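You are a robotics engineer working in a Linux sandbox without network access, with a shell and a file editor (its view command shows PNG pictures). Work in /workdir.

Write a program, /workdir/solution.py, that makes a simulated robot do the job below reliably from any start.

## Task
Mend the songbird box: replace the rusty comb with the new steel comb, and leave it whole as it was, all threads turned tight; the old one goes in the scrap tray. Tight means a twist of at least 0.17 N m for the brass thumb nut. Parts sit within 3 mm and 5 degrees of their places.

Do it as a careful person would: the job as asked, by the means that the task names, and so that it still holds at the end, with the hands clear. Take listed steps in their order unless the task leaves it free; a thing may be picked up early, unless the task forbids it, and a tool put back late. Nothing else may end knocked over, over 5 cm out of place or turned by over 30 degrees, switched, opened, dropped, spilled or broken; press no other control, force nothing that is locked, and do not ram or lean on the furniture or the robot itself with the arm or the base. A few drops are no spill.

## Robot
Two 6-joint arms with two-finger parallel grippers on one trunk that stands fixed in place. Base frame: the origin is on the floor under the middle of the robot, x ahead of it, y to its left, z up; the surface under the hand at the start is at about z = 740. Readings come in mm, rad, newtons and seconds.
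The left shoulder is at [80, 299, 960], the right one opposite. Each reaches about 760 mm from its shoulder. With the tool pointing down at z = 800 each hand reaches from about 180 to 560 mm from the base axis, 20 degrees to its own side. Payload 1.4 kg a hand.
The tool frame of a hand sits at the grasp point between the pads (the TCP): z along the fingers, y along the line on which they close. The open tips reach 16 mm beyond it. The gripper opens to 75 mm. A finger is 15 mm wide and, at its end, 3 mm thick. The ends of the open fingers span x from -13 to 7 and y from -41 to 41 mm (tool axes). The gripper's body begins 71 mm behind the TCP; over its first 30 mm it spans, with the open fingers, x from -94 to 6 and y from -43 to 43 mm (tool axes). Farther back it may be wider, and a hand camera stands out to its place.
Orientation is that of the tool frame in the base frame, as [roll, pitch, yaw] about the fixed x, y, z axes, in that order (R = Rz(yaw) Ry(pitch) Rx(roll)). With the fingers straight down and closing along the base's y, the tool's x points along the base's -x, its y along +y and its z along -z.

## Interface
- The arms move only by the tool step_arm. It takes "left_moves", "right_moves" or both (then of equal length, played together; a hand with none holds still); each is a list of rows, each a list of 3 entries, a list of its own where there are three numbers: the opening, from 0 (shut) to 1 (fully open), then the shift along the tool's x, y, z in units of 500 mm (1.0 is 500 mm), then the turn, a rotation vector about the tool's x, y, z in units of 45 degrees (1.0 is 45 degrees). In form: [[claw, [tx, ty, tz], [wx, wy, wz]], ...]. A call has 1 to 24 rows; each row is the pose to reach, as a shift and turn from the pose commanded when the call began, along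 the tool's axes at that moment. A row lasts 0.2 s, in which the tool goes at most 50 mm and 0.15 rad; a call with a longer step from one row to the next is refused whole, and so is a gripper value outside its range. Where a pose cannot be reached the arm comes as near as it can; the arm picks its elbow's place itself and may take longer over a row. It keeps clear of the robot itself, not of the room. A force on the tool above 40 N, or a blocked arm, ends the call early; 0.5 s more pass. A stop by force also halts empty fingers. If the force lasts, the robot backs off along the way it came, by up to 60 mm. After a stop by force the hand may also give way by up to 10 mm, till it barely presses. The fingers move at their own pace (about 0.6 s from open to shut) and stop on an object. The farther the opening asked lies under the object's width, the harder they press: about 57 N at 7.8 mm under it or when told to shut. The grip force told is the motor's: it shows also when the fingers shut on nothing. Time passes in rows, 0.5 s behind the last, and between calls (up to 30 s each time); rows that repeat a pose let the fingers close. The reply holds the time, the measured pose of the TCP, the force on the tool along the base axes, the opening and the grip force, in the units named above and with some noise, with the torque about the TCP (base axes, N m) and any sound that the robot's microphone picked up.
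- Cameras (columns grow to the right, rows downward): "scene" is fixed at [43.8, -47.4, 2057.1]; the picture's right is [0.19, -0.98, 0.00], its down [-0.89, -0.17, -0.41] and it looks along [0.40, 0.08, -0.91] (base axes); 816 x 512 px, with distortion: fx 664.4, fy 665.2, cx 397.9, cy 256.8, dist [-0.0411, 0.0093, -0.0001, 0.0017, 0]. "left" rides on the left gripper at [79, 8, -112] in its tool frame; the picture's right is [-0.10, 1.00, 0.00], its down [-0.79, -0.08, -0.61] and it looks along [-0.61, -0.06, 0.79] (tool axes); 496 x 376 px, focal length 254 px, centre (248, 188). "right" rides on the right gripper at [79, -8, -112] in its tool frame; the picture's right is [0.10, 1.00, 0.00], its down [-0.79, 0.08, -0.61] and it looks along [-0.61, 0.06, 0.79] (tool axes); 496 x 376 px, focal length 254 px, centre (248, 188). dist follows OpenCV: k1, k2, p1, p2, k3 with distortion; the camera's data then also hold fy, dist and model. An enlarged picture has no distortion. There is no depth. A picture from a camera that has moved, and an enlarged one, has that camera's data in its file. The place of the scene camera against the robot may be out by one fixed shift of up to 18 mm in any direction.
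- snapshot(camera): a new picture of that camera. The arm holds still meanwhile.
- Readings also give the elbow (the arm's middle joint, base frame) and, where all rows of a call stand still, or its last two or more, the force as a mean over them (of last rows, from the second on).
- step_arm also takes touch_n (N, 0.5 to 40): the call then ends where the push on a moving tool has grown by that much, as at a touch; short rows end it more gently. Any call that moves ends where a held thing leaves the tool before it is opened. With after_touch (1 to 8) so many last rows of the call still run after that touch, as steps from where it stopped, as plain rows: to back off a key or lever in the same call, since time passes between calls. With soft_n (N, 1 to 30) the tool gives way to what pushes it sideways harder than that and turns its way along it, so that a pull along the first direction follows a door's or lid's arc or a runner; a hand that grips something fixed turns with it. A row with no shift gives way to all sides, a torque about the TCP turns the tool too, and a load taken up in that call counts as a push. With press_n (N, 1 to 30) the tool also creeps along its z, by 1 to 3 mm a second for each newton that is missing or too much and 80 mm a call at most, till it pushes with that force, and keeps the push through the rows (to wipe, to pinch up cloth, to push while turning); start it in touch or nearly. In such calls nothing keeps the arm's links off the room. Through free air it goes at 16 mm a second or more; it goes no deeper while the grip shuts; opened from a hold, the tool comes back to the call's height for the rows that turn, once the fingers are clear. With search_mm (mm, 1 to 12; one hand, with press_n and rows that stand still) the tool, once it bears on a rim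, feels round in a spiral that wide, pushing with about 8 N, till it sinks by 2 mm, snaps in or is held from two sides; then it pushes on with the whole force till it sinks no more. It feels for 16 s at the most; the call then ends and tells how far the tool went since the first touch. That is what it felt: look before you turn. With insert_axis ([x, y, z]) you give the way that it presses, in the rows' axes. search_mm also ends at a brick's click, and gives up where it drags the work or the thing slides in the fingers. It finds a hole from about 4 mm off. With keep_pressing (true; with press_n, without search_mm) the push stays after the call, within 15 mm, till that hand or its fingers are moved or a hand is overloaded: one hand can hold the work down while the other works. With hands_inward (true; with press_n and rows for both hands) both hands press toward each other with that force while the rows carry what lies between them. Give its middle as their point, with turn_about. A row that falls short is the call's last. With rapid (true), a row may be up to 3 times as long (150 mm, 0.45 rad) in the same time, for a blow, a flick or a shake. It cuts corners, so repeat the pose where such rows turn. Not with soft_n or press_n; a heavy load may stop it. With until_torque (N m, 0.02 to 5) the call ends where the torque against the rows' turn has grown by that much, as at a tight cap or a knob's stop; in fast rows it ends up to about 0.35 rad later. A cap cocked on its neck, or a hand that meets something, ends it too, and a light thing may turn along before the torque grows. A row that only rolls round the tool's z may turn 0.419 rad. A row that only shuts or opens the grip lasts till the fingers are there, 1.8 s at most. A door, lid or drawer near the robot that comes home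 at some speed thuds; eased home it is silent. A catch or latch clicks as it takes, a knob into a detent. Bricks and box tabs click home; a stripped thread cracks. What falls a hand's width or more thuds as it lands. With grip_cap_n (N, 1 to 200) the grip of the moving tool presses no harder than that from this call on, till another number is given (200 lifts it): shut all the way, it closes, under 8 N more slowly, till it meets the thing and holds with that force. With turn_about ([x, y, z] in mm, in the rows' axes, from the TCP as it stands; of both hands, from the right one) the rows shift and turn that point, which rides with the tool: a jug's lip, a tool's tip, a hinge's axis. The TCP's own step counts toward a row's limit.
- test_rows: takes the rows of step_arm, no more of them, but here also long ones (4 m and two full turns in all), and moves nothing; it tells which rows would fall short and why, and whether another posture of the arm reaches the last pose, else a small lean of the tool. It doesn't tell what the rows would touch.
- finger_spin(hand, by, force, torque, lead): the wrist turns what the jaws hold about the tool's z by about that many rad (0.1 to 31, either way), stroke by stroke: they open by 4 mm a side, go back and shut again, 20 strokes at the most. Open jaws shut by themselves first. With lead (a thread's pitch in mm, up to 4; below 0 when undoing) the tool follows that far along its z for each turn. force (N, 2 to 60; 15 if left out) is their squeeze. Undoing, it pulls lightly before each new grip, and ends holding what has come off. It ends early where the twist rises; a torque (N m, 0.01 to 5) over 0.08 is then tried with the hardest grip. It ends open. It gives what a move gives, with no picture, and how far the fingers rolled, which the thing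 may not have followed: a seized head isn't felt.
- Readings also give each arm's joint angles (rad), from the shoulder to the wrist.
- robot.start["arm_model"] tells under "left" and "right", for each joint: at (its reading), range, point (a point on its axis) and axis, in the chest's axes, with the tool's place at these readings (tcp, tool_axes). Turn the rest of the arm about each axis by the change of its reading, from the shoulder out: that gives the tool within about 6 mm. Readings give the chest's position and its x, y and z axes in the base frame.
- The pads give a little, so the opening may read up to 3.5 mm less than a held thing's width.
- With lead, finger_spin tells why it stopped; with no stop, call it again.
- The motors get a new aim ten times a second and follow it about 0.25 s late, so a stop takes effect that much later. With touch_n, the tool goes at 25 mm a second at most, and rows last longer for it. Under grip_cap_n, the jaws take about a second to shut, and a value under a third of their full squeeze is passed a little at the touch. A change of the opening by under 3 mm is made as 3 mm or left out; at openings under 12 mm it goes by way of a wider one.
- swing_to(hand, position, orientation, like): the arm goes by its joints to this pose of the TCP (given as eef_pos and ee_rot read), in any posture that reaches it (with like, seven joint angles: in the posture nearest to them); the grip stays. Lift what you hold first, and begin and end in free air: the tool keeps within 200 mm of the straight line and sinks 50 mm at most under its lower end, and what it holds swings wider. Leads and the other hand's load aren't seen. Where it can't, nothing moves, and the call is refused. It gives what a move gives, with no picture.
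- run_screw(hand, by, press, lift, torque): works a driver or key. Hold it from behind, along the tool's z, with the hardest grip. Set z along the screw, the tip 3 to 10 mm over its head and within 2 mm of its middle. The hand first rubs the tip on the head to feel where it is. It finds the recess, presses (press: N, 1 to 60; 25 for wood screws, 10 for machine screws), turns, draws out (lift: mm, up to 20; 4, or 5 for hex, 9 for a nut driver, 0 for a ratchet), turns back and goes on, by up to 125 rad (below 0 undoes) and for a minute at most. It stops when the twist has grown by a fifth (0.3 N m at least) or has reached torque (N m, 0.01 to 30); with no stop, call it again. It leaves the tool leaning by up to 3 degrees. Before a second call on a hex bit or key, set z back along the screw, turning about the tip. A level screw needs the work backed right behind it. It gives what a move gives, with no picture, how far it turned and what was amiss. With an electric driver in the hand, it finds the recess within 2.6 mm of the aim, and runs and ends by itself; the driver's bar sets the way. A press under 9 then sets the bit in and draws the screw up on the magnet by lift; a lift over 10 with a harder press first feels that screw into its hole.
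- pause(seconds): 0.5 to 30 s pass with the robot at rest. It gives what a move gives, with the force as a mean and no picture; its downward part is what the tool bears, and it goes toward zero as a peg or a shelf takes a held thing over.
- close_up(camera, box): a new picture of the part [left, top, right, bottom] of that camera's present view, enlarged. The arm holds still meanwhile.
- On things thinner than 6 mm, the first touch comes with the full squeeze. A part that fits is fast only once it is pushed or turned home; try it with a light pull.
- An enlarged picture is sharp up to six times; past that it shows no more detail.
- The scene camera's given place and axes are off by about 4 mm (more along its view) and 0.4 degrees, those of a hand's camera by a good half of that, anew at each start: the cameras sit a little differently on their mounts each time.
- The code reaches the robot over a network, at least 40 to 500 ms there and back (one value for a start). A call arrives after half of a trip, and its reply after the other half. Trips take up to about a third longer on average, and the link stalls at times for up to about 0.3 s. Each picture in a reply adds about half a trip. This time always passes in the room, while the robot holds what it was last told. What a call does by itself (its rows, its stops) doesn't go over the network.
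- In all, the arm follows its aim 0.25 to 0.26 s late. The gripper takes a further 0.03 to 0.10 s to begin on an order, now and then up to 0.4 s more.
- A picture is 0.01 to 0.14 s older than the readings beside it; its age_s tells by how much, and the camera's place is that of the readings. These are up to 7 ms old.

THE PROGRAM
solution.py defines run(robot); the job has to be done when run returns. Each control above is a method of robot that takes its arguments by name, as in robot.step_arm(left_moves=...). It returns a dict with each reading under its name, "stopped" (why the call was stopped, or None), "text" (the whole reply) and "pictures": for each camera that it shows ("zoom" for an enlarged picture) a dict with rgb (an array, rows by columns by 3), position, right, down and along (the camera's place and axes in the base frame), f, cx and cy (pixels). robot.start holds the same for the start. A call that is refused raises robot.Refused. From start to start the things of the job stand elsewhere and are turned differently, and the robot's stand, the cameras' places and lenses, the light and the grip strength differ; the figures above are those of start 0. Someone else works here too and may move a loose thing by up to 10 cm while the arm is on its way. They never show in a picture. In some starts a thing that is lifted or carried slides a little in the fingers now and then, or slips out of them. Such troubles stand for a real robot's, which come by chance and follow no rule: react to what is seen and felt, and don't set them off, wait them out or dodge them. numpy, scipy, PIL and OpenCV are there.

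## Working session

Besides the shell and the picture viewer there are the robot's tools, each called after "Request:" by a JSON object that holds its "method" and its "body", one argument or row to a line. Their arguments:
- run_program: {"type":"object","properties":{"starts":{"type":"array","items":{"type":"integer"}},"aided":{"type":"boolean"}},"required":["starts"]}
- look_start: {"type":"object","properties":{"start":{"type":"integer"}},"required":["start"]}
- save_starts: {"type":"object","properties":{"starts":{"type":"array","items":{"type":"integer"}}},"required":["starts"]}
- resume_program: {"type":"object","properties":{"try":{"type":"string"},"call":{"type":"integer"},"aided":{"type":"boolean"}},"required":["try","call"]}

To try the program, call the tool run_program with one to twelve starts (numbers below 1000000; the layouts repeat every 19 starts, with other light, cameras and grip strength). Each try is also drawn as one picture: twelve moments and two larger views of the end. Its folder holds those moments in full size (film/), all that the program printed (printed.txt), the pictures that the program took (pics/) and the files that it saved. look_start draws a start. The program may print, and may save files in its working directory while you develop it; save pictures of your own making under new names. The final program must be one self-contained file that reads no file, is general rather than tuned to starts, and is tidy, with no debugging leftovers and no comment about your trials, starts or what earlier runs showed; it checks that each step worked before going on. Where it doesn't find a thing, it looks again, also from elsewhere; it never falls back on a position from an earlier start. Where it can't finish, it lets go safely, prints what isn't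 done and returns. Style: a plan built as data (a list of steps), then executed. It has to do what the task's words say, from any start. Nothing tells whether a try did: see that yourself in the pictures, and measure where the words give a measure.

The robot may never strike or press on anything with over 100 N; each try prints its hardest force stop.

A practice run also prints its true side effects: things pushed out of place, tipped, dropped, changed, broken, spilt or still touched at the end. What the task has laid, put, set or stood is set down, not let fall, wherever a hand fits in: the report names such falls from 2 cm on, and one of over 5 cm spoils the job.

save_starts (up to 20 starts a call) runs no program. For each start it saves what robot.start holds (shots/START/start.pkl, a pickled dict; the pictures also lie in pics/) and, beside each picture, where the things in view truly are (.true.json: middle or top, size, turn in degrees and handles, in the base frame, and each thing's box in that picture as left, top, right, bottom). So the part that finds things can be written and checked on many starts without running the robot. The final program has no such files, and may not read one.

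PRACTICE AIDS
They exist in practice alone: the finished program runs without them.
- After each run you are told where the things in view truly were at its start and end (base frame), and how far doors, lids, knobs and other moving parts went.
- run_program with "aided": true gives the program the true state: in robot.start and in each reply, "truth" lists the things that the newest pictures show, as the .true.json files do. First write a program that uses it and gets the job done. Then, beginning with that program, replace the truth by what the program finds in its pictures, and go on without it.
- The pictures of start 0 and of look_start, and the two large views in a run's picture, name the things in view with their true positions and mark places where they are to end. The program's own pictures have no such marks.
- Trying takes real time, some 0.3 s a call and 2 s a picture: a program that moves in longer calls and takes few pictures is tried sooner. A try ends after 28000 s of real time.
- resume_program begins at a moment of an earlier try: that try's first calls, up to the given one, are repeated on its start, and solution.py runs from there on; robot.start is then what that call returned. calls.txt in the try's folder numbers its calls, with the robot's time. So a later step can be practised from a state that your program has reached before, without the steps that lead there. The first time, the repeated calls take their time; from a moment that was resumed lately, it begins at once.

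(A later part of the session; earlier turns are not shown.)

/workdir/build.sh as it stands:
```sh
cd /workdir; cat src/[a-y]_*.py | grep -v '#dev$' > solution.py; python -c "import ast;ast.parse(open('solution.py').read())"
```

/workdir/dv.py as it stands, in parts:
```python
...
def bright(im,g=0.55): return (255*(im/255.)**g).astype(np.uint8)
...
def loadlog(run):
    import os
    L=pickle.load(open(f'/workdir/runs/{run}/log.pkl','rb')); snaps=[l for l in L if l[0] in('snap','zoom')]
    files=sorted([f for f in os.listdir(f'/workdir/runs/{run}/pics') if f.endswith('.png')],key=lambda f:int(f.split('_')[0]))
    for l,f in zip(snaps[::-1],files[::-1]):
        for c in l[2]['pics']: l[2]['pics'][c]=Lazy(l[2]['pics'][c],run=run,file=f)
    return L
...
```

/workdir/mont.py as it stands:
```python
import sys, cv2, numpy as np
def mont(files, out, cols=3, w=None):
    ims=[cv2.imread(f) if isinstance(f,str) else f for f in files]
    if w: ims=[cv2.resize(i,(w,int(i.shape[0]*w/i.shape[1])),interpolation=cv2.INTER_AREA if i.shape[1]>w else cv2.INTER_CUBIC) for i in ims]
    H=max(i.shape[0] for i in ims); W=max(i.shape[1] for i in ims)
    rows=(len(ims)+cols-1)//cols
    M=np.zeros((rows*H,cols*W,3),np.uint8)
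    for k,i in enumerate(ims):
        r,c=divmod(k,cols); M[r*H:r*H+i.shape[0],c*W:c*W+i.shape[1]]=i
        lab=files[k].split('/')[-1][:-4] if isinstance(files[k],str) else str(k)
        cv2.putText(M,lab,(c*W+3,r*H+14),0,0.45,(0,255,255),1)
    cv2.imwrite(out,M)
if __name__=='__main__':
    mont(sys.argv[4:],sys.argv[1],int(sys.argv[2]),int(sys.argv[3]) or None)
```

```bash
cd /workdir && cat src/h_fit.py src/y_plan.py
```

```text
# ---------------------------------------------------------------- fitting parts on the box

ASIDE = [(0, 0), (0, 0), (-1.2, 0), (1.2, 0), (0, -1.2), (0, 1.2), (0, 0), (-2.4, 0), (2.4, 0), (0, -2.4), (0, 2.4)]


class Fitting(Handling):
    def __init__(self, robot):
        super().__init__(robot)
        self.amiss = set()  # nuts that are on their studs the wrong way

    def height_over(self, seat):
        return (inv(self.places["box"] @ seat) @ self.arm.T @ self.hold)[2, 3]

    def hand_over(self, seat, height):
        return raised(self.places["box"] @ seat, height) @ inv(self.hold)

    def seat_for_held(self, yaw=None):
        """The held part's seat; a round part's is turned so that the hand faces along yaw."""
        part = PARTS[self.held]
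        turn = (part.yaw if yaw is None else yaw) - facing(inv(self.hold))
        return part.seat @ level(0, 0, 0, 0 if part.symmetry else turn)

    def held_handily(self):
        """Whether the held part can go on the box as it is gripped."""
        part, seat = PARTS[self.held], self.seat_for_held()
        hand = seat @ inv(self.hold)
        bank, pitch = np.arcsin(abs(hand[2, 1])) / DEG, np.arcsin(-hand[2, 0]) / DEG
        return abs(wrap(facing(hand) - part.yaw)) < 20 and bank < 10 and abs(pitch - part.pitch) < 12 \
            and all(self.arm.room(self.hand_over(seat, height)) > 0.05 for height in (0, part.free + 16))

    def line_up(self, seat):
        """Measures the box and the held part in the same pictures; the cover hides the box."""
        part = PARTS[self.held]
        if self.held == "cover":
            self.inspect()
            return
        views = self.pictures("box", apply(seat, (0, 0, part.entry)), min(part.radius + 12, 60))
        self.inspect(views)
        self.expect_at_place("box", views)

    def peer_round(self, seat):
        """Measures the box from both sides of the held cover."""
        for side in (-1, 1):
            self.travel(self.hand_over(pose((-70, 175 * side, 0)) @ seat, PARTS["cover"].free))
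            self.expect_at_place("box", [self.arm.view()])

    def feel_down(self, seat, depth):
        """Lowers the held part till it catches or is within depth of its seat; tells whether it got there."""
        part, height, last = PARTS[self.held], self.height_over(seat), np.inf
        while depth < height < last - 1:
            self.arm.go(self.hand_over(seat, min(height, part.entry) - 9), pace=2.5, rest=2)
            self.check()
            height, last = self.height_over(seat), height
            log(f"    height {height:.1f}") #dev
        return height <= depth

    def thread_on(self, seat, depth):
        """Brings the held part onto what takes it, to within depth of its seat; where it catches, it is tried aside."""
        arm, part = self.arm, PARTS[self.held]
        if self.held == "cover":
            self.peer_round(seat)
        self.travel(self.hand_over(seat, part.free + 16))
        self.line_up(seat)
        for x, y in ASIDE:
            aim = pose((x, y, 0)) @ seat
            arm.go(self.hand_over(aim, part.entry + 6), pace=8)
            self.check()
            self.line_up(seat)
            arm.settle(self.hand_over(aim, part.entry + 3), within=0.6)
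            log("    peck", x, y, (inv(self.places["box"]) @ arm.T @ self.hold)[:2, 3] - seat[:2, 3]) #dev
            if self.feel_down(aim, depth):
                return
        raise Trouble(f"the {self.held} does not go on")

    def snap_home(self, seat):
        """Pushes the held part ever harder till it is heard to take."""
        arm = self.arm
        for push in range(8, 125, 6):
            arm.go(self.hand_over(seat, -push), pace=3, rest=2)
            if re.search("snap|click", arm.text):
                return
            self.check()
            if arm.force[2] > 33:
                break
        arm.go(self.hand_over(seat, 0), pace=6)
        raise Trouble(f"the {self.held} does not click home")

    def gauge(self, name, cov, share=SHOWS):
        """Measures a part on the box; gives its pose beside its seat, or None if it doesn't show there."""
        part, seat = PARTS[name], self.seated[name]
        views = self.pictures("box", apply(seat, part.middle), np.clip(part.radius + 12, 45, 60))
        box = self.sight("box", views, without=name)
        fit = Fit(views, part.shape, box.T @ seat, cov, [(self.shape("box", name), box.T)])
        log(f"    gauge {name} share {fit.share:.2f} n {fit.count}", as_nudge(inv(box.T @ seat) @ fit.T) / SIX) #dev
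        return inv(box.T @ seat) @ fit.T if box.good and fit.share > share and fit.count > 40 else None

    def check_seat(self, name):
        """Sees that a part sits in its place, from a second side if it doesn't seem to."""
        part, seat = PARTS[name], self.seated[name]
        for turn in (None, -20, 35):
            if turn:
                self.view_from(apply(self.where(name), part.middle), 170 + 1.2 * part.radius, turn, 25)
            off = self.gauge(name, spread((1.2, 1.2, 2), (1, 1, 3)))
            if off is not None and np.linalg.norm(off[:3, 3]) < 2.5 and lean(off) < 2.5 \
                    and (abs(heading(off)) < 3.5 or not part.symmetry):
                return
        if off is None:
            self.lose(name, self.where(name)[:3, 3])
        else:
            self.seated[name] = seat @ off
        raise Trouble(f"the {name} does not sit in its place")

    def seen_on_box(self, name):
        """Looks whether a part that was lost close to its seat is there, or has stuck on its way down."""
        part, last = PARTS[name], self.lost[name]
        seat = raised(part.seat, min(part.entry / 2, 5))
        if last is None or np.linalg.norm((self.places["box"] @ seat)[:2, 3] - last[:2]) > 40:
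            return False
        self.seated[name] = seat
        self.view_from(apply(self.where(name), part.middle), 170 + 1.2 * part.radius, -20, 25)
        off = self.gauge(name, spread((1.5, 1.5, max(3, part.entry / 3)), (3, 3, 6)), share=0.45)
        if off is None:
            self.lose(name, last)
        else:
            self.seated[name] = seat @ off
            del self.lost[name]
        return off is not None

    # ------------------------------------------------------------ the nuts

    def nut_pose(self, name, yaw, rise=0.0):
        part = PARTS[name]
        return raised(self.places["box"] @ self.seated.get(name, part.seat) @ part.grasp(yaw, part.pitch), rise)

    def nut_height(self, name):
        return self.seated[name][2, 3] - PARTS[name].seat[2, 3]

    def swing(self, name):
        """The widest range of headings through which the hand can turn a nut."""
        yaws = [yaw for yaw in range(-100, 91, 5) if self.arm.room(self.nut_pose(name, yaw)) > 0.13]
        if len(yaws) < 12:
            raise Trouble(f"the {name} is out of reach")
        return yaws[0], yaws[-1]

    def arc(self, name, start, end, step, rise=0.0):
        """The rows that turn the hand about a nut's axis; the last is repeated."""
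        shares = [*np.linspace(0, 1, int(abs(end - start) / step) + 2)[1:], 1]
        return [self.arm.as_read(self.nut_pose(name, start + share * (end - start), rise * share)) for share in shares]

    def gauge_nut(self, name):
        """Corrects the height of a nut on its stud, as reckoned from its turns, by a picture."""
        off = self.gauge(name, spread((0.2, 0.2, 1.2), 0.1))
        if off is not None:
            self.seated[name] = raised(self.seated[name], off[2, 3])
        log(f"    nut height {self.nut_height(name):.2f}") #dev

    def reach_round(self, name, start):
        """Sets the open fingers round a nut, facing along start."""
        part = PARTS[name]
        self.approach(name, part.grasp(0, part.pitch))
        for here, there in ((0, -start), (-start, start)) if start < 0 else ((0, start),):
            self.arm.send(self.arc(name, here, np.clip(there, *self.swing(name)), 20), rapid=True)
            self.gauge_nut(name)

    def swing_back(self, name, here, start):
        """Lets go of a nut and turns the hand back for the next stroke."""
        rows = [self.arm.as_read(self.nut_pose(name, here))] * 2 + self.arc(name, here, start, 24)
        self.arm.send(rows, [0] + [PARTS[name].width + 11] * (len(rows) - 1), rapid=True)
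        self.check()

    def draw_off(self, name):
        """Pulls lightly at the gripped nut, and lifts it off its stud if it is free."""
        arm, low = self.arm, self.arm.T
        arm.go(raised(low, 13), pace=6, rest=2)
        if arm.T[2, 3] - low[2, 3] > 3.5:
            self.carry(name, low)
            arm.go(raised(low, 25), pace=8)
            self.check()
            self.inspect()
        return self.held == name

    def unscrew(self, name):
        """Turns a nut off stroke by stroke; near the thread's end it is tried with a pull after each."""
        arm, (start, end) = self.arm, self.swing(name)
        rise = THREAD_PITCH * (end - start) / 360
        self.reach_round(name, start)
        for count in range(int((5 + max(0.0, LOOSE - self.nut_height(name))) / rise)):
            self.grip(name)
            yaw = end if count or self.nut_height(name) < LOOSE else start
            if yaw == end:
                arm.send(self.arc(name, start, end, 10, rise), rapid=True)
                self.check()
                self.seated[name] = raised(self.seated[name], rise)
            loose = self.nut_height(name) >= LOOSE or name in self.amiss
            if loose and self.draw_off(name):
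                return
            self.swing_back(name, yaw, start)
            if loose or count % 3 == 0:
                self.gauge_nut(name)
        raise Trouble(f"the {name} does not come off")

    def start_nut(self):
        """Sets the held nut on its stud and gives it a first turn."""
        arm, name, part = self.arm, self.held, PARTS[self.held]
        end, start = self.swing(name)
        seat = self.seat_for_held(start)
        self.thread_on(seat, 7.5)
        self.lower(self.places["box"] @ raised(seat, 4.5))
        turn = [arm.as_read(self.hand_over(seat @ level(0, 0, 0, a), 0)) for a in np.linspace(0, end - start, 20)]
        arm.send(turn + turn[-1:], rapid=True, until_torque=0.25)
        height, here = self.height_over(seat), facing(inv(self.places["box"]) @ arm.T)
        self.held, self.seated[name] = None, raised(part.seat, np.clip(height, 4, 5))
        self.swing_back(name, here, start)

    def wind(self, name, start, end):
        """One stroke down the thread, which ends early where the nut resists; gives the heading that it got to."""
        arm = self.arm
        self.grip(name)
        arm.send(self.arc(name, start, end, 10, THREAD_PITCH * (end - start) / 360), rapid=True, until_torque=0.2)
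        yaw = facing(inv(self.places["box"]) @ arm.T)
        self.seated[name] = raised(self.seated[name], THREAD_PITCH * (yaw - start) / 360)
        return yaw

    def tighten(self, name, yaw, end, drag):
        """Twists a nut up step by step; gives the heading that it got to and the twist beyond the wrist's drag."""
        twist = 0.0
        while yaw > end + 4 and twist < TIGHT:
            yaw -= 6
            self.arm.glide([self.arm.as_read(self.nut_pose(name, yaw))], rest=3)
            self.check()
            twist = max(twist, self.arm.torque[2] - drag)
        return yaw, twist

    def run_down(self, name):
        """Turns a nut that is on its stud down till it is tight, or as tight as the pads can make it."""
        arm, (end, start), drags, stalls = self.arm, self.swing(name), [0.05], 0
        for count in range(int(8 * 360 / THREAD_PITCH / (start - end))):
            if count % 3 == 0 or stalls:
                self.gauge_nut(name)
            yaw, twist = self.wind(name, start, end), 0.0
            if "torque" not in (arm.stopped or ""):
                drags.append(arm.torque[2])
            else:
                stalls += 1
                if self.nut_height(name) < DOWN:
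                    yaw, twist = self.tighten(name, yaw, end, max(0.05, np.median(drags)))
            done = twist >= (TIGHT if stalls < 3 else TIGHT_ENOUGH)
            self.swing_back(name, yaw, yaw if done else start)
            if done:
                self.gauge_nut(name)
                if -SUNK < self.nut_height(name) < DOWN:
                    arm.go(raised(arm.T, 30), pace=8)
                    return
            if done or stalls > 4:
                break
        self.amiss.add(name)
        raise Trouble(f"the {name} does not come tight at its seat")


# ---------------------------------------------------------------- the job

class Job(Fitting):
    """The steps of the job. Each can be begun again from wherever a trouble left it."""

    def get_ready(self):
        Arm(self.robot, "right").go(tool((280, -330, 1000)))
        self.arm.go(tool((300, 400, 1000)), tool((300, 420, 900), 50))
        self.learn_camera()
        self.arm.go(tool((300, 400, 1000)))

    def locate(self, name, side):
        if name not in self.lying:
            self.find(name, side)
        if name == "box":
            self.survey_box()

    def fetch(self, name):
        if name in self.lying:
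            self.pick_up(name)
        elif name in self.seated:
            (self.unscrew if name.endswith("nut") else self.take_off)(name)

    def put_aside(self, name):
        self.fetch(name)
        self.set_down(self.parking())

    def in_tray(self, name):
        return name in self.lying and np.all(
            np.abs(apply(inv(self.places["tray"]) @ self.where(name), PARTS[name].middle)) < (35, 28, 17))

    def scrap(self, name):
        if self.in_tray(name):
            return
        self.fetch(name)
        self.view_from(self.places["tray"][:3, 3], 270, turn=25, pitch=28)
        self.look_at("tray")
        self.travel(raised(self.tray_spot(self.hold), 45) @ inv(self.hold))
        self.look_at("tray")
        self.set_down(self.tray_spot(self.hold))
        if not self.in_tray(name):
            raise Trouble(f"the {name} is not in the tray")

    def fetch_to_fit(self, name):
        """Takes a part, and takes it anew from the table if the first grip doesn't suit the box."""
        part = PARTS[name]
        self.fetch(name)
        for _ in range(3):
            if not self.held_handily():
                self.set_down(self.parking(part.grasp(part.yaw, part.pitch)))
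                self.pick_up(name)

    def put_on(self, name):
        self.fetch_to_fit(name)
        seat = self.seat_for_held()
        if name == "bird":
            self.thread_on(seat, 6)
            self.snap_home(seat)
        else:
            self.thread_on(seat, 2.8)
            height = self.lower(self.places["box"] @ seat)
            if name in ("cover", "dome"):
                self.arm.settle(self.hand_over(seat, height), within=0.7)
        self.let_go()
        self.seated[name] = seat
        self.check_seat(name)

    def screw_on(self, name):
        if name in self.amiss:
            self.put_aside(name)
            self.amiss.remove(name)
            self.lose(name, self.where(name)[:3, 3])
            self.find(name)
        if name in self.seated:
            self.reach_round(name, self.swing(name)[1])
        else:
            self.fetch_to_fit(name)
            self.start_nut()
        self.run_down(name)

    def withdraw(self):
        self.travel(tool((300, 400, 1000)))

    def get_clear(self):
        """Brings the hand straight up out of whatever it was at, with what it holds or else open."""
        arm = self.arm
        if not self.held:
            arm.glide([arm.reading], pace=6)
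            arm.set_opening(min(FULL_OPENING, max(arm.width, 17) + 11))
        rise = 15 + (PARTS[self.held].free if self.held else 45)
        if arm.T[2, 3] < TABLE + 260:
            arm.go(self.off_stand(raised(arm.T, rise)), pace=8)

    def recover(self, afresh):
        """Gets clear and finds what is lost; to begin afresh, it also puts down what it holds."""
        self.get_clear()
        for name in sorted(self.lost, key=list(THINGS).index):
            if name not in PARTS or not self.seen_on_box(name):
                self.find(name)
        if afresh and self.held:
            self.set_down(self.parking())

    def stand_down(self):
        """Puts down what the hand holds and takes the hand away."""
        for action in (self.get_clear, lambda: self.held and self.set_down(self.parking()), self.withdraw):
            with contextlib.suppress(Trouble, self.robot.Refused):
                action()


PLAN = [
    ("get the arms and the hand's camera ready", Job.get_ready),
    *[(f"find the {name}", Job.locate, name, side) for name, side in (("box", 0), ("steel comb", 1), ("tray", -1))],
    *[(f"take the {name} off", Job.put_aside, name) for name in ("dome", "bird", "cover", "near nut", "far nut", "bar")],
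    ("put the rusty comb in the scrap tray", Job.scrap, "rusty comb"),
    *[(f"put the {name} on", Job.put_on, name) for name in ("steel comb", "bar")],
    *[(f"turn the {name} on tight", Job.screw_on, name) for name in ("far nut", "near nut")],
    *[(f"put the {name} on", Job.put_on, name) for name in ("cover", "bird", "dome")],
    ("take the hand clear", Job.withdraw),
]
ATTEMPTS = 8


def attempt(job, text, action, *arguments):
    """Does one step, again after a trouble; tells whether it was done."""
    for count in range(ATTEMPTS):
        try:
            if count:
                job.recover(afresh=count > 1)
            action(job, *arguments)
            return True
        except (Trouble, job.robot.Refused) as trouble:
            print(f"{text}: {trouble}")
            log("!! TROUBLE", text, trouble) #dev
    return False


def run(robot):
    job = Job(robot)
    for index, step in enumerate(PLAN):
        if not attempt(job, *step):
            job.stand_down()
            print("Not done:", "; ".join(text for text, *_ in PLAN[index:]))
            return
    print("The box is mended and whole, and the rusty comb lies in the scrap tray.")
```

```bash
cd /workdir && cat src/z_dev.py e10.py summ.py; ls runs | tail -30
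```

```text
import pickle, os, sys, time, traceback
np.set_printoptions(precision=2,suppress=True,linewidth=170)
SIX=np.array([1,1,1,DEG,DEG,DEG])
def realtime():
    open('.t','w').write('x'); return os.stat('.t').st_mtime
class Rec:
    "dev only: logs every call"
    def __init__(s,robot,n=0):
        s.r=robot; s.start=robot.start; s.Refused=robot.Refused; s.n=n
        s.L=[('start',{},s.strip(s.start),None)]; s.n=n; s.f=open('dbg.txt','w'); s.np=0; s.t0=realtime(); s.fits=[]; s.truth={}
        s.note(s.start)
    def note(s,r):
        if r.get('truth'): s.last_truth=r['truth']
        for t in r.get('truth') or []: s.truth[t['name']]=t
    def strip(s,r):
        d={k:v for k,v in r.items() if k!='pictures'}; d['pics']={c:{**{k:v for k,v in p.items() if k!='rgb'}} for c,p in r.get('pictures',{}).items()}; return d
    def __getattr__(s,name):
        def call(**kw):
            s.n+=1
            r=getattr(s.r,name)(**kw); s.note(r)
            s.L.append((name if name not in('snapshot','close_up') else 'snap',kw,s.strip(r),None))
            if 'left_eef_pos' in r:
                extra=[l for l in r['text'].split('\n') if not l.startswith(('left_','right_','chest','t:','left joints','right joints'))]
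                o={k:v for k,v in kw.items() if not k.endswith('_moves') and k not in('rapid','grip_cap_n')}
                s.log(f"#{s.n} {len(kw.get('left_moves',kw.get('right_moves',[])))}r {o or ''} t={r['t']:.0f} p={r['left_eef_pos']} F={np.round(r.get('left_mean force',r['left_contact_force']),1).tolist()} Tz={r['left_ft_torque'][2]} w={r['left_gripper_width']} {' | '.join(extra)}")
            else: s.np+=1
            return r
        return call
    def log(s,*a): print(*a,file=s.f,flush=True)
    def save(s):
        pickle.dump(s.L,open('log.pkl','wb')); pickle.dump(freeze(s.fits),open('fits.pkl','wb'))
def freeze(o,memo=None):
    memo={} if memo is None else memo
    if isinstance(o,Rec): return ('@robot',)
    if isinstance(o,Pinch): return {'@pinch':list(o)}
    if id(o) in memo: return memo[id(o)][0]
    if isinstance(o,dict):
        d={}; memo[id(o)]=(d,o); d.update({k:freeze(v,memo) for k,v in o.items() if k not in('reply','cache','tone','tensor')}); return d
    if isinstance(o,(list,tuple)): return type(o)(freeze(v,memo) for v in o)
    if globals().get(type(o).__name__) is type(o) and hasattr(o,'__dict__'):
        d={'@':type(o).__name__}; memo[id(o)]=(d,o); d['v']=freeze(o.__dict__,memo); return d
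    return o
def thaw(o,robot=None,memo=None):
    memo={} if memo is None else memo
    if isinstance(o,tuple) and len(o)==1 and isinstance(o[0],str) and o[0]=='@robot': return robot
    if id(o) in memo: return memo[id(o)]
    if isinstance(o,dict) and '@pinch' in o: return Pinch(*o['@pinch'])
    if isinstance(o,dict) and '@' in o:
        x=object.__new__(globals()[o['@']]); memo[id(o)]=x; x.__dict__.update(thaw(o['v'],robot,memo)); return x
    if isinstance(o,dict):
        d={}; memo[id(o)]=d; d.update({k:thaw(v,robot,memo) for k,v in o.items()}); return d
    if isinstance(o,(list,tuple)): return type(o)(thaw(v,robot,memo) for v in o)
    return o
REC=[None]
def log(*a): REC[0].log(*a)
_view=Arm.view
def _v(self,*a,**k):
    v=_view(self,*a,**k); v.index=REC[0].np-1; return v
def _wrapfit(cls,name):
    f=getattr(cls,name)
    def g(self,*a,**k):
        r=f(self,*a,**k); F=r
        if isinstance(F,Fit):
            what=a[0] if a and isinstance(a[0],str) else self.held
            log(f"  {name} {what} fit{len(REC[0].fits)} pic{[getattr(v,'index',-1) for v in F.views]} share={F.share:.2f} n={F.count} d={as_nudge(inv(F.guess)@F.T)/SIX}")
            REC[0].fits.append(dict(what=what,views=[(getattr(v,'index',-1),v.mount) for v in F.views],width=self.arm.width,shape=F.shape,others=F.others,guess=F.guess,prior=F.prior,T=F.T,hand=self.arm.T))
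        else: log(f"  {name} {[x for x in a if isinstance(x,(str,int,float))]} -> {r}")
        return r
    setattr(cls,name,g)
def txt(T): return f'({T[0,3]:.0f},{T[1,3]:.0f},{T[2,3]:.0f},{heading(T):.0f}|{lean(T):.0f})'
def dev_run(robot,steps,resume=None,until=None):
    Arm.view=_v
    for n in ('sight','inspect','learn_camera','lower'): _wrapfit(Job,n)
    for n in ('parking','tray_spot'):
        def g(self,*a,f=getattr(Job,n),n=n):
            t=time.process_time(); r=f(self,*a); log(f"  {n} -> {txt(r)} hand {facing(r@inv(self.hold if n=='parking' else a[0])):.0f} {time.process_time()-t:.1f}s"); return r
        setattr(Job,n,g)
    first=0
    if resume:
        ck=pickle.load(open(f'/workdir/runs/{resume[0]}/ck_{resume[1]}.pkl','rb'))
        rec=REC[0]=Rec(robot,ck['n']); job=thaw(ck['job'],rec); first=int(str(resume[1]).split('r')[0]); job.outlines={}; job.__dict__.setdefault('amiss',set()); job.__dict__.setdefault('pinch',PARTS[job.held or 'bar'].pinches[0])
    else:
        rec=REC[0]=Rec(robot); job=Job(rec)
    now=[first]; rcv=Job.recover
    def ck(tag,text):
        job.outlines={}; pickle.dump(dict(n=rec.n,job=freeze(job)),open(f'ck_{tag}.pkl','wb'))
        log(f"== step {tag} at call {rec.n} real {realtime()-rec.t0:.0f}s cpu {time.process_time():.0f}s: {text}")
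    def recover(self,afresh=False): ck(f'{now[0]}r{rec.n}','recover'); rcv(self,afresh)
    Job.recover=recover
    try:
        if resume and 'r' in str(resume[1]):
            try: job.recover()
            except Trouble as e: log('!! TROUBLE',e)
        for i,step in list(enumerate(steps))[first:until]:
            now[0]=i; ck(i,step[0])
            if not attempt(job,*step):
                job.stand_down(); print('NOT DONE',step[0]); break
        else: ck(i+1,'end'); print('done')
    except Exception:
        log(traceback.format_exc()); print(traceback.format_exc()[-600:])
    finally: rec.save()

# practice only: the whole plan, with parts let fall on the way to exercise the recovery
def told(name):
    key={'steel comb':'steel','rusty comb':'rusty','near nut':'nut','far nut':'nut'}.get(name,name)
    return [(t['name'][:14],np.round(t.get('centre',t.get('top',0))).tolist(),t.get('yaw'),t.get('tilt')) for t in REC[0].truth.values() if key in t['name'] and 'songbird' not in t['name']]
def run(robot):
    rng=np.random.default_rng(SEED+int(abs(robot.start['left_eef_pos'][0])*10)); armed=[None]
    chosen=set(rng.choice(POOL,COUNT,replace=False).tolist())
    travel=Job.travel; find=Job.find
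    def trav(job,goal):
        arm=job.arm
        if job.held and armed[0]==job.held:
            armed[0]=None; way=goal[:2,3]-arm.T[:2,3]
            if rng.random()<0.2: travel(job,raised(goal,rng.uniform(0,30)))
            else:
                up=raised(arm.T,rng.uniform(5,50)); arm.go(up,pace=15)
                T=pose((*unit(way)*rng.uniform(0,60),0))@up
                if job.clearance([T])>8: arm.go(T,pace=15)
            log('!! LET FALL',job.held,txt(arm.T@job.hold))
            arm.set_opening(arm.width+14); arm.set_opening(0); job.check()
        travel(job,goal)
    def fnd(job,name,side=0):
        find(job,name,side)
        if name in PARTS: log('!! FOUND',name,txt(job.where(name)),'mid',np.round(apply(job.where(name),PARTS[name].middle)),told(name))
    Job.travel=trav; Job.find=fnd
    def wrap_step(i,step):
        first=[True]
        def act(job,*a):
            if first[0] and i in chosen: armed[0]=a[0]
            first[0]=False; step[1](job,*a)
        return (step[0],act,*step[2:])
    print('falls at',sorted(chosen))
    dev_run(robot,[wrap_step(i,s) for i,s in enumerate(PLAN)],RESUME,None)
RESUME=None; SEED=5; POOL=[9,10,11,12]; COUNT=2
"summ.py RUNNO : troubles and near misses of a batch"
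import sys,glob,re
for d in sorted(glob.glob(f'runs/{sys.argv[1]}_start*')):
    L=open(d+'/dbg.txt').read().split('\n'); step=''; out=[]; tz=[]; hs=0
    for i,l in enumerate(L):
        if l.startswith('== step'): step=l.split()[2]; last=l
        if 'TROUBLE' in l or 'Traceback' in l or 'out of reach' in l or re.search('heard: (?!pop|snap)',l) or ('stopped' in l and 'torque grew' not in l):
            out.append(f'  [{step}] '+re.sub(r' F=.*? w=',' w=',l)[:190])
        m=re.match(r'  (sight|inspect) (.*) fit(\d+).*share=([\d.]+) n=(\d+) d=\[(.*)\]',l)
        if m:
            v=[float(x) for x in m[6].split()]
            if float(m[4])<0.48 or (m[1]=='inspect' and (max(map(abs,v[:3]))>2.5 or max(map(abs,v[3:]))>2.5)): out.append(f'  [{step}] {l.strip()[:130]}')
        if 'heard: snap' in l: tz.append('snap@'+re.search(r'F=\[.*, (.*?)\]',l)[1])
        if 'heard: pop' in l: tz.append('pop@'+re.search(r'F=\[.*, (.*?)\]',l)[1])
        if 'torque grew' in l:
            t=[re.search(r'Tz=(\S+)',x)[1] for x in L[i+1:i+12] if x.startswith('#')]; w=[float(re.search(r' w=(\S+)',x)[1]) for x in L[i+1:i+12] if x.startswith('#')]
            k=next((j for j,x in enumerate(w) if x>28),len(w)); tz.append('T'+'/'.join(t[:k]))
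    print(d[5:],last[8:45],*tz); print(*out[:int(sys.argv[2]) if len(sys.argv)>2 else 14],sep='\n') if out else None
030_start1
030_start2
030_start3
030_start4
030_start5
030_start6
030_start7
031_start6
032_start138
032_start139
032_start140
032_start141
032_start142
032_start143
032_start144
032_start145
032_start146
032_start147
032_start148
032_start149
033_start10
033_start11
033_start12
033_start13
033_start14
033_start15
033_start17
033_start18
033_start8
033_start9
```

```bash
cd /workdir && cp -r src old/src_ctx9 && sh build.sh; for s in 9 14 17 12; do echo "=== $s"; grep -nE "^(!!|== step)|gauge (bar|rusty|steel)" runs/033_start$s/dbg.txt | sed -n '10,60p' | cut -c1-220; done
```

```text
=== 9
242:== step 8 at call 178 real 583s cpu 34s: take the far nut off
326:== step 9 at call 253 real 889s cpu 46s: take the bar off
344:!! LET FALL bar (467,318,823,0|4)
347:!! TROUBLE take the bar off the bar slipped out of the fingers
348:== step 9r272 at call 272 real 925s cpu 50s: recover
354:    gauge bar share 0.80 n 258 [  0.01   2.53 -15.1    7.84  -0.28   0.02]
382:!! TROUBLE take the bar off something is in the way of the bar
383:== step 9r304 at call 304 real 988s cpu 54s: recover
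393:!! TROUBLE take the bar off something is in the way of the bar
394:== step 9r309 at call 309 real 1004s cpu 55s: recover
437:!! TROUBLE take the bar off something is in the way of the bar
438:== step 9r343 at call 343 real 1077s cpu 59s: recover
449:!! TROUBLE take the bar off something is in the way of the bar
450:== step 9r349 at call 349 real 1107s cpu 60s: recover
461:!! TROUBLE take the bar off something is in the way of the bar
462:== step 9r355 at call 355 real 1137s cpu 61s: recover
473:!! TROUBLE take the bar off something is in the way of the bar
474:== step 9r361 at call 361 real 1165s cpu 62s: recover
484:!! TROUBLE take the bar off something is in the way of the bar
=== 14
262:== step 8 at call 199 real 581s cpu 35s: take the far nut off
355:== step 9 at call 289 real 884s cpu 46s: take the bar off
382:== step 10 at call 314 real 932s cpu 51s: put the rusty comb in the scrap tray
421:== step 11 at call 354 real 991s cpu 54s: put the steel comb on
438:!! LET FALL steel comb (545,520,764,-23|8)
441:!! TROUBLE put the steel comb on the steel comb slipped out of the fingers
442:== step 11r371 at call 371 real 1021s cpu 56s: recover
500:!! FOUND steel comb (547,523,742,-23|9) mid [543. 513. 750.] [('steel comb', [532.0, 510.0, 750.0], -113.0, 9)]
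567:    gauge steel comb share 0.80 n 600 [-0.6  -0.46 -0.42 -0.78 -0.33 -0.06]
568:== step 12 at call 439 real 1186s cpu 81s: put the bar on
584:!! LET FALL bar (536,246,829,-0|0)
587:!! TROUBLE put the bar on the bar slipped out of the fingers
588:== step 12r456 at call 456 real 1217s cpu 82s: recover
594:    gauge bar share 0.66 n 368 [ -2.63  -0.13 -10.27  -6.78  -0.22  -0.07]
643:    gauge bar share 0.63 n 579 [-1.14  0.48  3.15 -1.41 -0.01  0.05]
647:    gauge bar share 0.47 n 505 [-2.99  1.9  -3.01 -2.38  0.21 -0.2 ]
651:    gauge bar share 0.38 n 371 [-1.65 -0.39 -5.32  0.13  0.34  0.28]
652:!! TROUBLE put the bar on the bar does not sit in its place
653:== step 12r518 at call 518 real 1341s cpu 94s: recover
811:!! TROUBLE put the bar on the bar does not go on
812:== step 12r656 at call 656 real 3454s cpu 294s: recover
820:!! TROUBLE put the bar on something is in the way of the bar
821:== step 12r661 at call 661 real 3478s cpu 295s: recover
829:!! TROUBLE put the bar on something is in the way of the bar
830:== step 12r666 at call 666 real 3502s cpu 296s: recover
989:!! TROUBLE put the bar on the bar does not go on
990:== step 12r800 at call 800 real 3874s cpu 308s: recover
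998:!! TROUBLE put the bar on something is in the way of the bar
999:== step 12r805 at call 805 real 3897s cpu 309s: recover
1008:!! TROUBLE put the bar on something is in the way of the bar
=== 17
395:== step 8 at call 286 real 756s cpu 54s: take the far nut off
516:== step 9 at call 417 real 1134s cpu 71s: take the bar off
542:!! LET FALL bar (517,230,836,1|2)
545:!! TROUBLE take the bar off the bar slipped out of the fingers
546:== step 9r450 at call 450 real 1190s cpu 74s: recover
554:    gauge bar share 0.47 n 308 [ -0.06   3.31 -20.22  -2.32   0.76  -0.4 ]
579:!! TROUBLE take the bar off the fingers missed the bar
580:== step 9r492 at call 492 real 1261s cpu 79s: recover
588:    gauge bar share 0.62 n 330 [  0.55   3.33 -13.78   8.7   -0.45  -0.46]
623:!! TROUBLE take the bar off something is in the way of the bar
624:== step 9r538 at call 538 real 1352s cpu 86s: recover
636:!! TROUBLE take the bar off something is in the way of the bar
637:== step 9r546 at call 546 real 1378s cpu 87s: recover
648:!! TROUBLE take the bar off something is in the way of the bar
649:== step 9r552 at call 552 real 1397s cpu 88s: recover
696:!! TROUBLE take the bar off something is in the way of the bar
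697:== step 9r594 at call 594 real 1488s cpu 92s: recover
708:!! TROUBLE take the bar off something is in the way of the bar
709:== step 9r600 at call 600 real 3312s cpu 255s: recover
721:!! TROUBLE take the bar off something is in the way of the bar
=== 12
482:!! FOUND dome (395,422,743,0|0) mid [395. 422. 791.] [('clear dome', [402.0, 415.0, 788.0], 54.0, 0)]
506:== step 5 at call 127 real 357s cpu 63s: take the bird off
531:== step 6 at call 150 real 419s cpu 67s: take the cover off
556:== step 7 at call 173 real 478s cpu 71s: take the near nut off
638:== step 8 at call 246 real 793s cpu 81s: take the far nut off
715:!! TROUBLE take the far nut off the far nut slipped out of the fingers
716:== step 8r315 at call 315 real 1079s cpu 94s: recover
757:!! FOUND far nut (455,355,755,-25|179) mid [455. 355. 748.] [('walnut cover', [337.0, -35.0, 782.0], -141.0, 0), ('brass thumb nu', [504.0, 296.0, 833.0], 18.0, 1)]
822:!! FOUND far nut (297,245,752,108|90) mid [299. 238. 752.] [('walnut cover', [337.0, -35.0, 782.0], -141.0, 0), ('brass thumb nu', [301.0, 235.0, 752.0], -163.0, 90)]
884:!! FOUND far nut (299,244,740,-0|0) mid [299. 244. 747.] [('walnut cover', [337.0, -35.0, 782.0], -141.0, 0), ('brass thumb nu', [300.0, 240.0, 747.0], -129.0, 0)]
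908:!! TROUBLE take the far nut off the far nut is not where it was
909:== step 8r395 at call 395 real 1322s cpu 125s: recover
1035:!! FOUND far nut (471,481,746,-0|1) mid [471. 481. 753.] [('walnut cover', [337.0, -35.0, 782.0], -141.0, 0), ('brass thumb nu', [475.0, 472.0, 753.0], -77.0, 0)]
1059:!! TROUBLE take the far nut off the far nut is not where it was
1060:== step 8r427 at call 427 real 1435s cpu 145s: recover
1186:!! FOUND far nut (469,479,747,-0|1) mid [469. 479. 754.] [('walnut cover', [337.0, -35.0, 782.0], -141.0, 0), ('brass thumb nu', [473.0, 473.0, 753.0], -83.0, 0)]
1211:== step 9 at call 460 real 3341s cpu 333s: take the bar off
1230:!! LET FALL bar (436,291,870,2|1)
1233:!! TROUBLE take the bar off the bar slipped out of the fingers
1234:== step 9r480 at call 480 real 3393s cpu 338s: recover
1259:!! FOUND bar (461,322,794,-173|103) mid [461. 326. 793.] [('clamp bar', [343.0, 204.0, 744.0], -91.0, 0)]
1260:!! TROUBLE take the bar off the bar lies where the fingers can't take it
1261:== step 9r488 at call 488 real 3427s cpu 348s: recover
1267:    gauge bar share 0.78 n 256 [  0.05   2.62 -15.11   7.85  -0.81   0.25]
1298:!! TROUBLE take the bar off the arm was stopped: a move was cut short
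1299:== step 9r524 at call 524 real 3526s cpu 352s: recover
1309:!! TROUBLE take the bar off the arm was stopped: a move was cut short
1310:== step 9r530 at call 530 real 3549s cpu 353s: recover
1320:!! TROUBLE take the bar off the arm was stopped: a move was cut short
1321:== step 9r536 at call 536 real 3571s cpu 354s: recover
1331:!! TROUBLE take the bar off the arm was stopped: a move was cut short
1332:== step 9r542 at call 542 real 3592s cpu 355s: recover
1342:!! TROUBLE take the bar off the arm was stopped: a move was cut short
1343:== step 9r548 at call 548 real 3610s cpu 356s: recover
1353:!! TROUBLE take the bar off the arm was stopped: a move was cut short
```

```bash
cd /workdir && ls runs/033_start9 | head -40; sed -n 326,384p runs/033_start9/dbg.txt | cut -c1-200; cat fits.py pat.py
```

```text
calls.txt
ck_0.pkl
ck_1.pkl
ck_2.pkl
ck_3.pkl
ck_4.pkl
ck_5.pkl
ck_6.pkl
ck_7.pkl
ck_8.pkl
ck_9.pkl
ck_9r272.pkl
ck_9r304.pkl
ck_9r309.pkl
ck_9r343.pkl
ck_9r349.pkl
ck_9r355.pkl
ck_9r361.pkl
dbg.txt
film
film.png
fits.pkl
log.pkl
pics
printed.txt
solution.py
== step 9 at call 253 real 889s cpu 46s: take the bar off
#254 16r  t=466 p=[475.7, 295.9, 854.7] F=[0.1, -0.1, 0.4] Tz=-0.01 w=28.1 
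  sight box fit51 pic[89, 90] share=0.59 n=2386 d=[-0.4  -0.31 -0.51  0.02 -0.16 -0.22]
#257 5r  t=468 p=[476.5, 295.8, 822.1] F=[-0.2, -0.2, 0.9] Tz=-0.01 w=28.1 
  sight box fit52 pic[91, 92] share=0.55 n=2356 d=[-0.04  0.1  -0.21 -0.08  0.   -0.01]
#260 4r  t=471 p=[476.5, 295.1, 811.2] F=[0.3, -0.4, 1.1] Tz=-0.02 w=28.1 
  sight box fit53 pic[93, 94] share=0.56 n=2230 d=[-0.01 -0.69 -0.06 -0.05  0.01 -0.03]
#263 2r  t=473 p=[476.4, 295.4, 810.2] F=[0.6, -0.1, 1.1] Tz=0.0 w=28.1 
#264 3r  t=474 p=[476.5, 295.4, 809.0] F=[-0.8, 0.3, 0.2] Tz=0.01 w=15.1 
#265 6r  t=476 p=[475.4, 295.0, 814.5] F=[-0.1, 0.4, -2.8] Tz=-0.01 w=15.1 
#266 4r  t=478 p=[475.3, 295.0, 822.7] F=[0.5, -0.2, -2.4] Tz=-0.04 w=15.1 
#267 3r  t=479 p=[473.1, 295.2, 835.8] F=[-0.5, 0.2, -2.4] Tz=-0.01 w=15.1 
  inspect bar fit54 pic[95] share=0.81 n=264 d=[-2.4   0.4   3.22 -0.04  1.98 -0.01]
  tray_spot -> (583,70,744,-25|0) hand -25 0.0s
  tray_spot -> (583,70,744,-25|0) hand -25 0.0s
  parking -> (345,510,740,36|0) hand 36 0.7s
#269 2r  t=481 p=[470.3, 294.3, 836.1] F=[-1.0, -0.5, -1.0] Tz=-0.02 w=15.1 
#270 3r  t=482 p=[456.8, 314.4, 835.0] F=[2.2, 0.2, -0.6] Tz=0.0 w=15.1 
!! LET FALL bar (467,318,823,0|4)
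#271 3r  t=484 p=[457.6, 314.4, 835.8] F=[1.9, -0.3, -0.6] Tz=0.02 w=29.2 
#272 3r  t=485 p=[457.6, 314.5, 835.8] F=[0.3, -0.2, -0.4] Tz=0.0 w=0.0 
!! TROUBLE take the bar off the bar slipped out of the fingers
== step 9r272 at call 272 real 925s cpu 50s: recover
#273 2r  t=486 p=[457.9, 314.2, 834.9] F=[-0.3, 0.2, 0.6] Tz=-0.04 w=0.0 
#274 3r  t=487 p=[457.4, 314.2, 834.0] F=[1.6, 0.1, 0.2] Tz=0.01 w=28.1 
#275 9r  t=490 p=[457.6, 314.9, 889.4] F=[-0.1, -0.3, -1.1] Tz=0.04 w=28.1 
#276 9r  t=492 p=[447.7, 311.7, 878.2] F=[1.6, -0.5, -0.1] Tz=0.03 w=28.1 
  sight box fit55 pic[96, 97] share=0.66 n=1861 d=[0.37 1.21 0.6  0.06 0.07 0.16]
    gauge bar share 0.80 n 258 [  0.01   2.53 -15.1    7.84  -0.28   0.02]
#279 9r  t=496 p=[477.1, 297.0, 843.9] F=[-4.3, 0.0, 0.2] Tz=0.01 w=28.1 
  sight box fit56 pic[98, 99] share=0.68 n=2172 d=[-0.16  0.15 -0.73  0.01 -0.05 -0.13]
#282 5r  t=498 p=[476.4, 296.6, 813.0] F=[0.2, -0.1, 0.8] Tz=-0.06 w=28.1 
  sight box fit57 pic[100, 101] share=0.67 n=2171 d=[-0.03 -0.38 -0.11  0.03 -0.02 -0.17]
#285 4r  t=500 p=[477.2, 298.1, 801.3] F=[1.9, -0.3, 1.3] Tz=0.01 w=28.1 
  sight box fit58 pic[102, 103] share=0.66 n=2113 d=[-0.05  1.6  -0.04  0.09  0.07  0.04]
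#288 2r  t=502 p=[477.1, 296.5, 800.4] F=[-1.1, 0.2, 0.8] Tz=-0.03 w=28.1 
#289 2r  t=503 p=[477.0, 297.3, 800.1] F=[0.2, -0.1, 2.6] Tz=0.03 w=28.1 
#290 3r  t=504 p=[477.4, 295.9, 800.9] F=[-1.2, -0.0, 1.5] Tz=-0.01 w=17.2 
#291 3r  t=506 p=[477.5, 296.4, 800.4] F=[0.1, -0.1, 1.0] Tz=-0.02 w=25.3 
#292 4r  t=507 p=[477.5, 296.4, 800.4] F=[-1.1, -0.0, 0.6] Tz=0.05 w=25.3 
#293 3r  t=509 p=[478.2, 296.5, 801.6] F=[-1.7, -0.2, 0.9] Tz=0.01 w=17.4 
#294 3r  t=510 p=[478.5, 297.0, 802.0] F=[-0.2, -0.2, 0.7] Tz=0.02 w=25.3 
#295 4r  t=512 p=[477.1, 297.5, 801.0] F=[1.4, -0.4, -0.0] Tz=0.03 w=25.3 
#296 3r  t=513 p=[476.4, 296.4, 801.4] F=[2.0, -0.2, -0.1] Tz=0.01 w=17.2 
#297 5r  t=514 p=[474.9, 295.7, 806.4] F=[1.9, -0.6, -2.7] Tz=-0.02 w=17.2 
#298 4r  t=516 p=[474.8, 294.9, 814.4] F=[0.3, 0.3, -3.5] Tz=0.0 w=17.2 
#299 3r  t=517 p=[474.8, 294.8, 827.3] F=[0.0, 0.2, -2.7] Tz=-0.02 w=17.2 
  inspect bar fit59 pic[104] share=0.57 n=253 d=[-10.84   0.69  12.8   -1.21   5.27  -1.18]
  tray_spot -> (583,71,744,-25|0) hand -25 0.0s
  tray_spot -> (583,71,744,-25|0) hand -25 0.0s
  parking -> (345,510,740,35|0) hand 36 0.8s
#301 17r  t=522 p=[339.6, 505.6, 766.9] F=[0.1, -0.8, 0.6] Tz=0.05 w=17.2 
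  inspect bar fit60 pic[105] share=0.54 n=222 d=[ 0.04  0.04  0.08 -0.04 -0.01  0.08]
#303 3r  t=524 p=[340.9, 505.2, 759.0] F=[-2.3, -1.1, 5.9] Tz=0.0 w=17.2 
#304 6r  t=526 p=[340.5, 506.0, 758.6] F=[-5.7, -4.4, 18.8] Tz=-0.01 w=17.2 
  lower [] -> 13.60840124629442
!! TROUBLE take the bar off something is in the way of the bar
== step 9r304 at call 304 real 988s cpu 54s: recover
#305 8r  t=528 p=[337.7, 502.8, 787.9] F=[0.7, -0.4, -2.1] Tz=-0.01 w=17.2 
"fits.py RUN '[fit numbers]' cols width : overlays of logged fits (green = result, red = guess)"
import sys
from dv import *
exec(open('src/z_dev.py').read())
def load(run):
    st,S=shots(run); return S,thaw(pickle.load(open(f'runs/{run}/fits.pkl','rb')))
def views_of(S,f): return [View(S[i][0],M,gripper_bodies(f['width'])) for i,M in f['views']]
if __name__=='__main__':
    S,F=load(sys.argv[1]); ims=[]
    for k in eval(sys.argv[2]):
        f=F[k]
        for v in views_of(S,f)[-1 if len(sys.argv)>5 else 0:]:
            im=overlay(v,[(f['shape'],f['T'])],k=3,others=f['others'],gap=4); cv2.putText(im,f"fit {k} {f['what']}",(90,40),0,1.2,(255,255,255),2); ims.append(im)
    mont(ims,'v/a.png',int(sys.argv[3]),int(sys.argv[4]))
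"pat.py RUN '[calls]' cols w : pictures taken at these call numbers"
import sys,dv,cv2
L=dv.loadlog(sys.argv[1]); ims=[]
for n in eval(sys.argv[2]):
    while L[n][0]!='snap': n+=1
    im=list(L[n][2]['pics'].values())[0]['rgb'][:,:,::-1].copy(); im=dv.bright(im,0.7); cv2.putText(im,f'call {n}',(60,20),0,0.6,(255,255,255),1); ims.append(im)
dv.mont(ims,'v/a.png',int(sys.argv[3]),int(sys.argv[4]))
```

```bash
cd /workdir && python - <<'E'
import dv,cv2
ims=[]
for run,calls in (('033_start9',[277,278,300]),('033_start17',[456,457,498]),('033_start14',[461,462,516])):
    L=dv.loadlog(run)
    for n in calls:
        while L[n][0]!='snap': n+=1
        im=list(L[n][2]['pics'].values())[0]['rgb'][:,:,::-1].copy(); im=dv.bright(im,0.7); cv2.putText(im,f'{run[4:]} call {n}',(60,20),0,0.6,(255,255,255),1); ims.append(im)
dv.mont(ims,'v/a.png',3,560)
E
```

```text
(no output)
```

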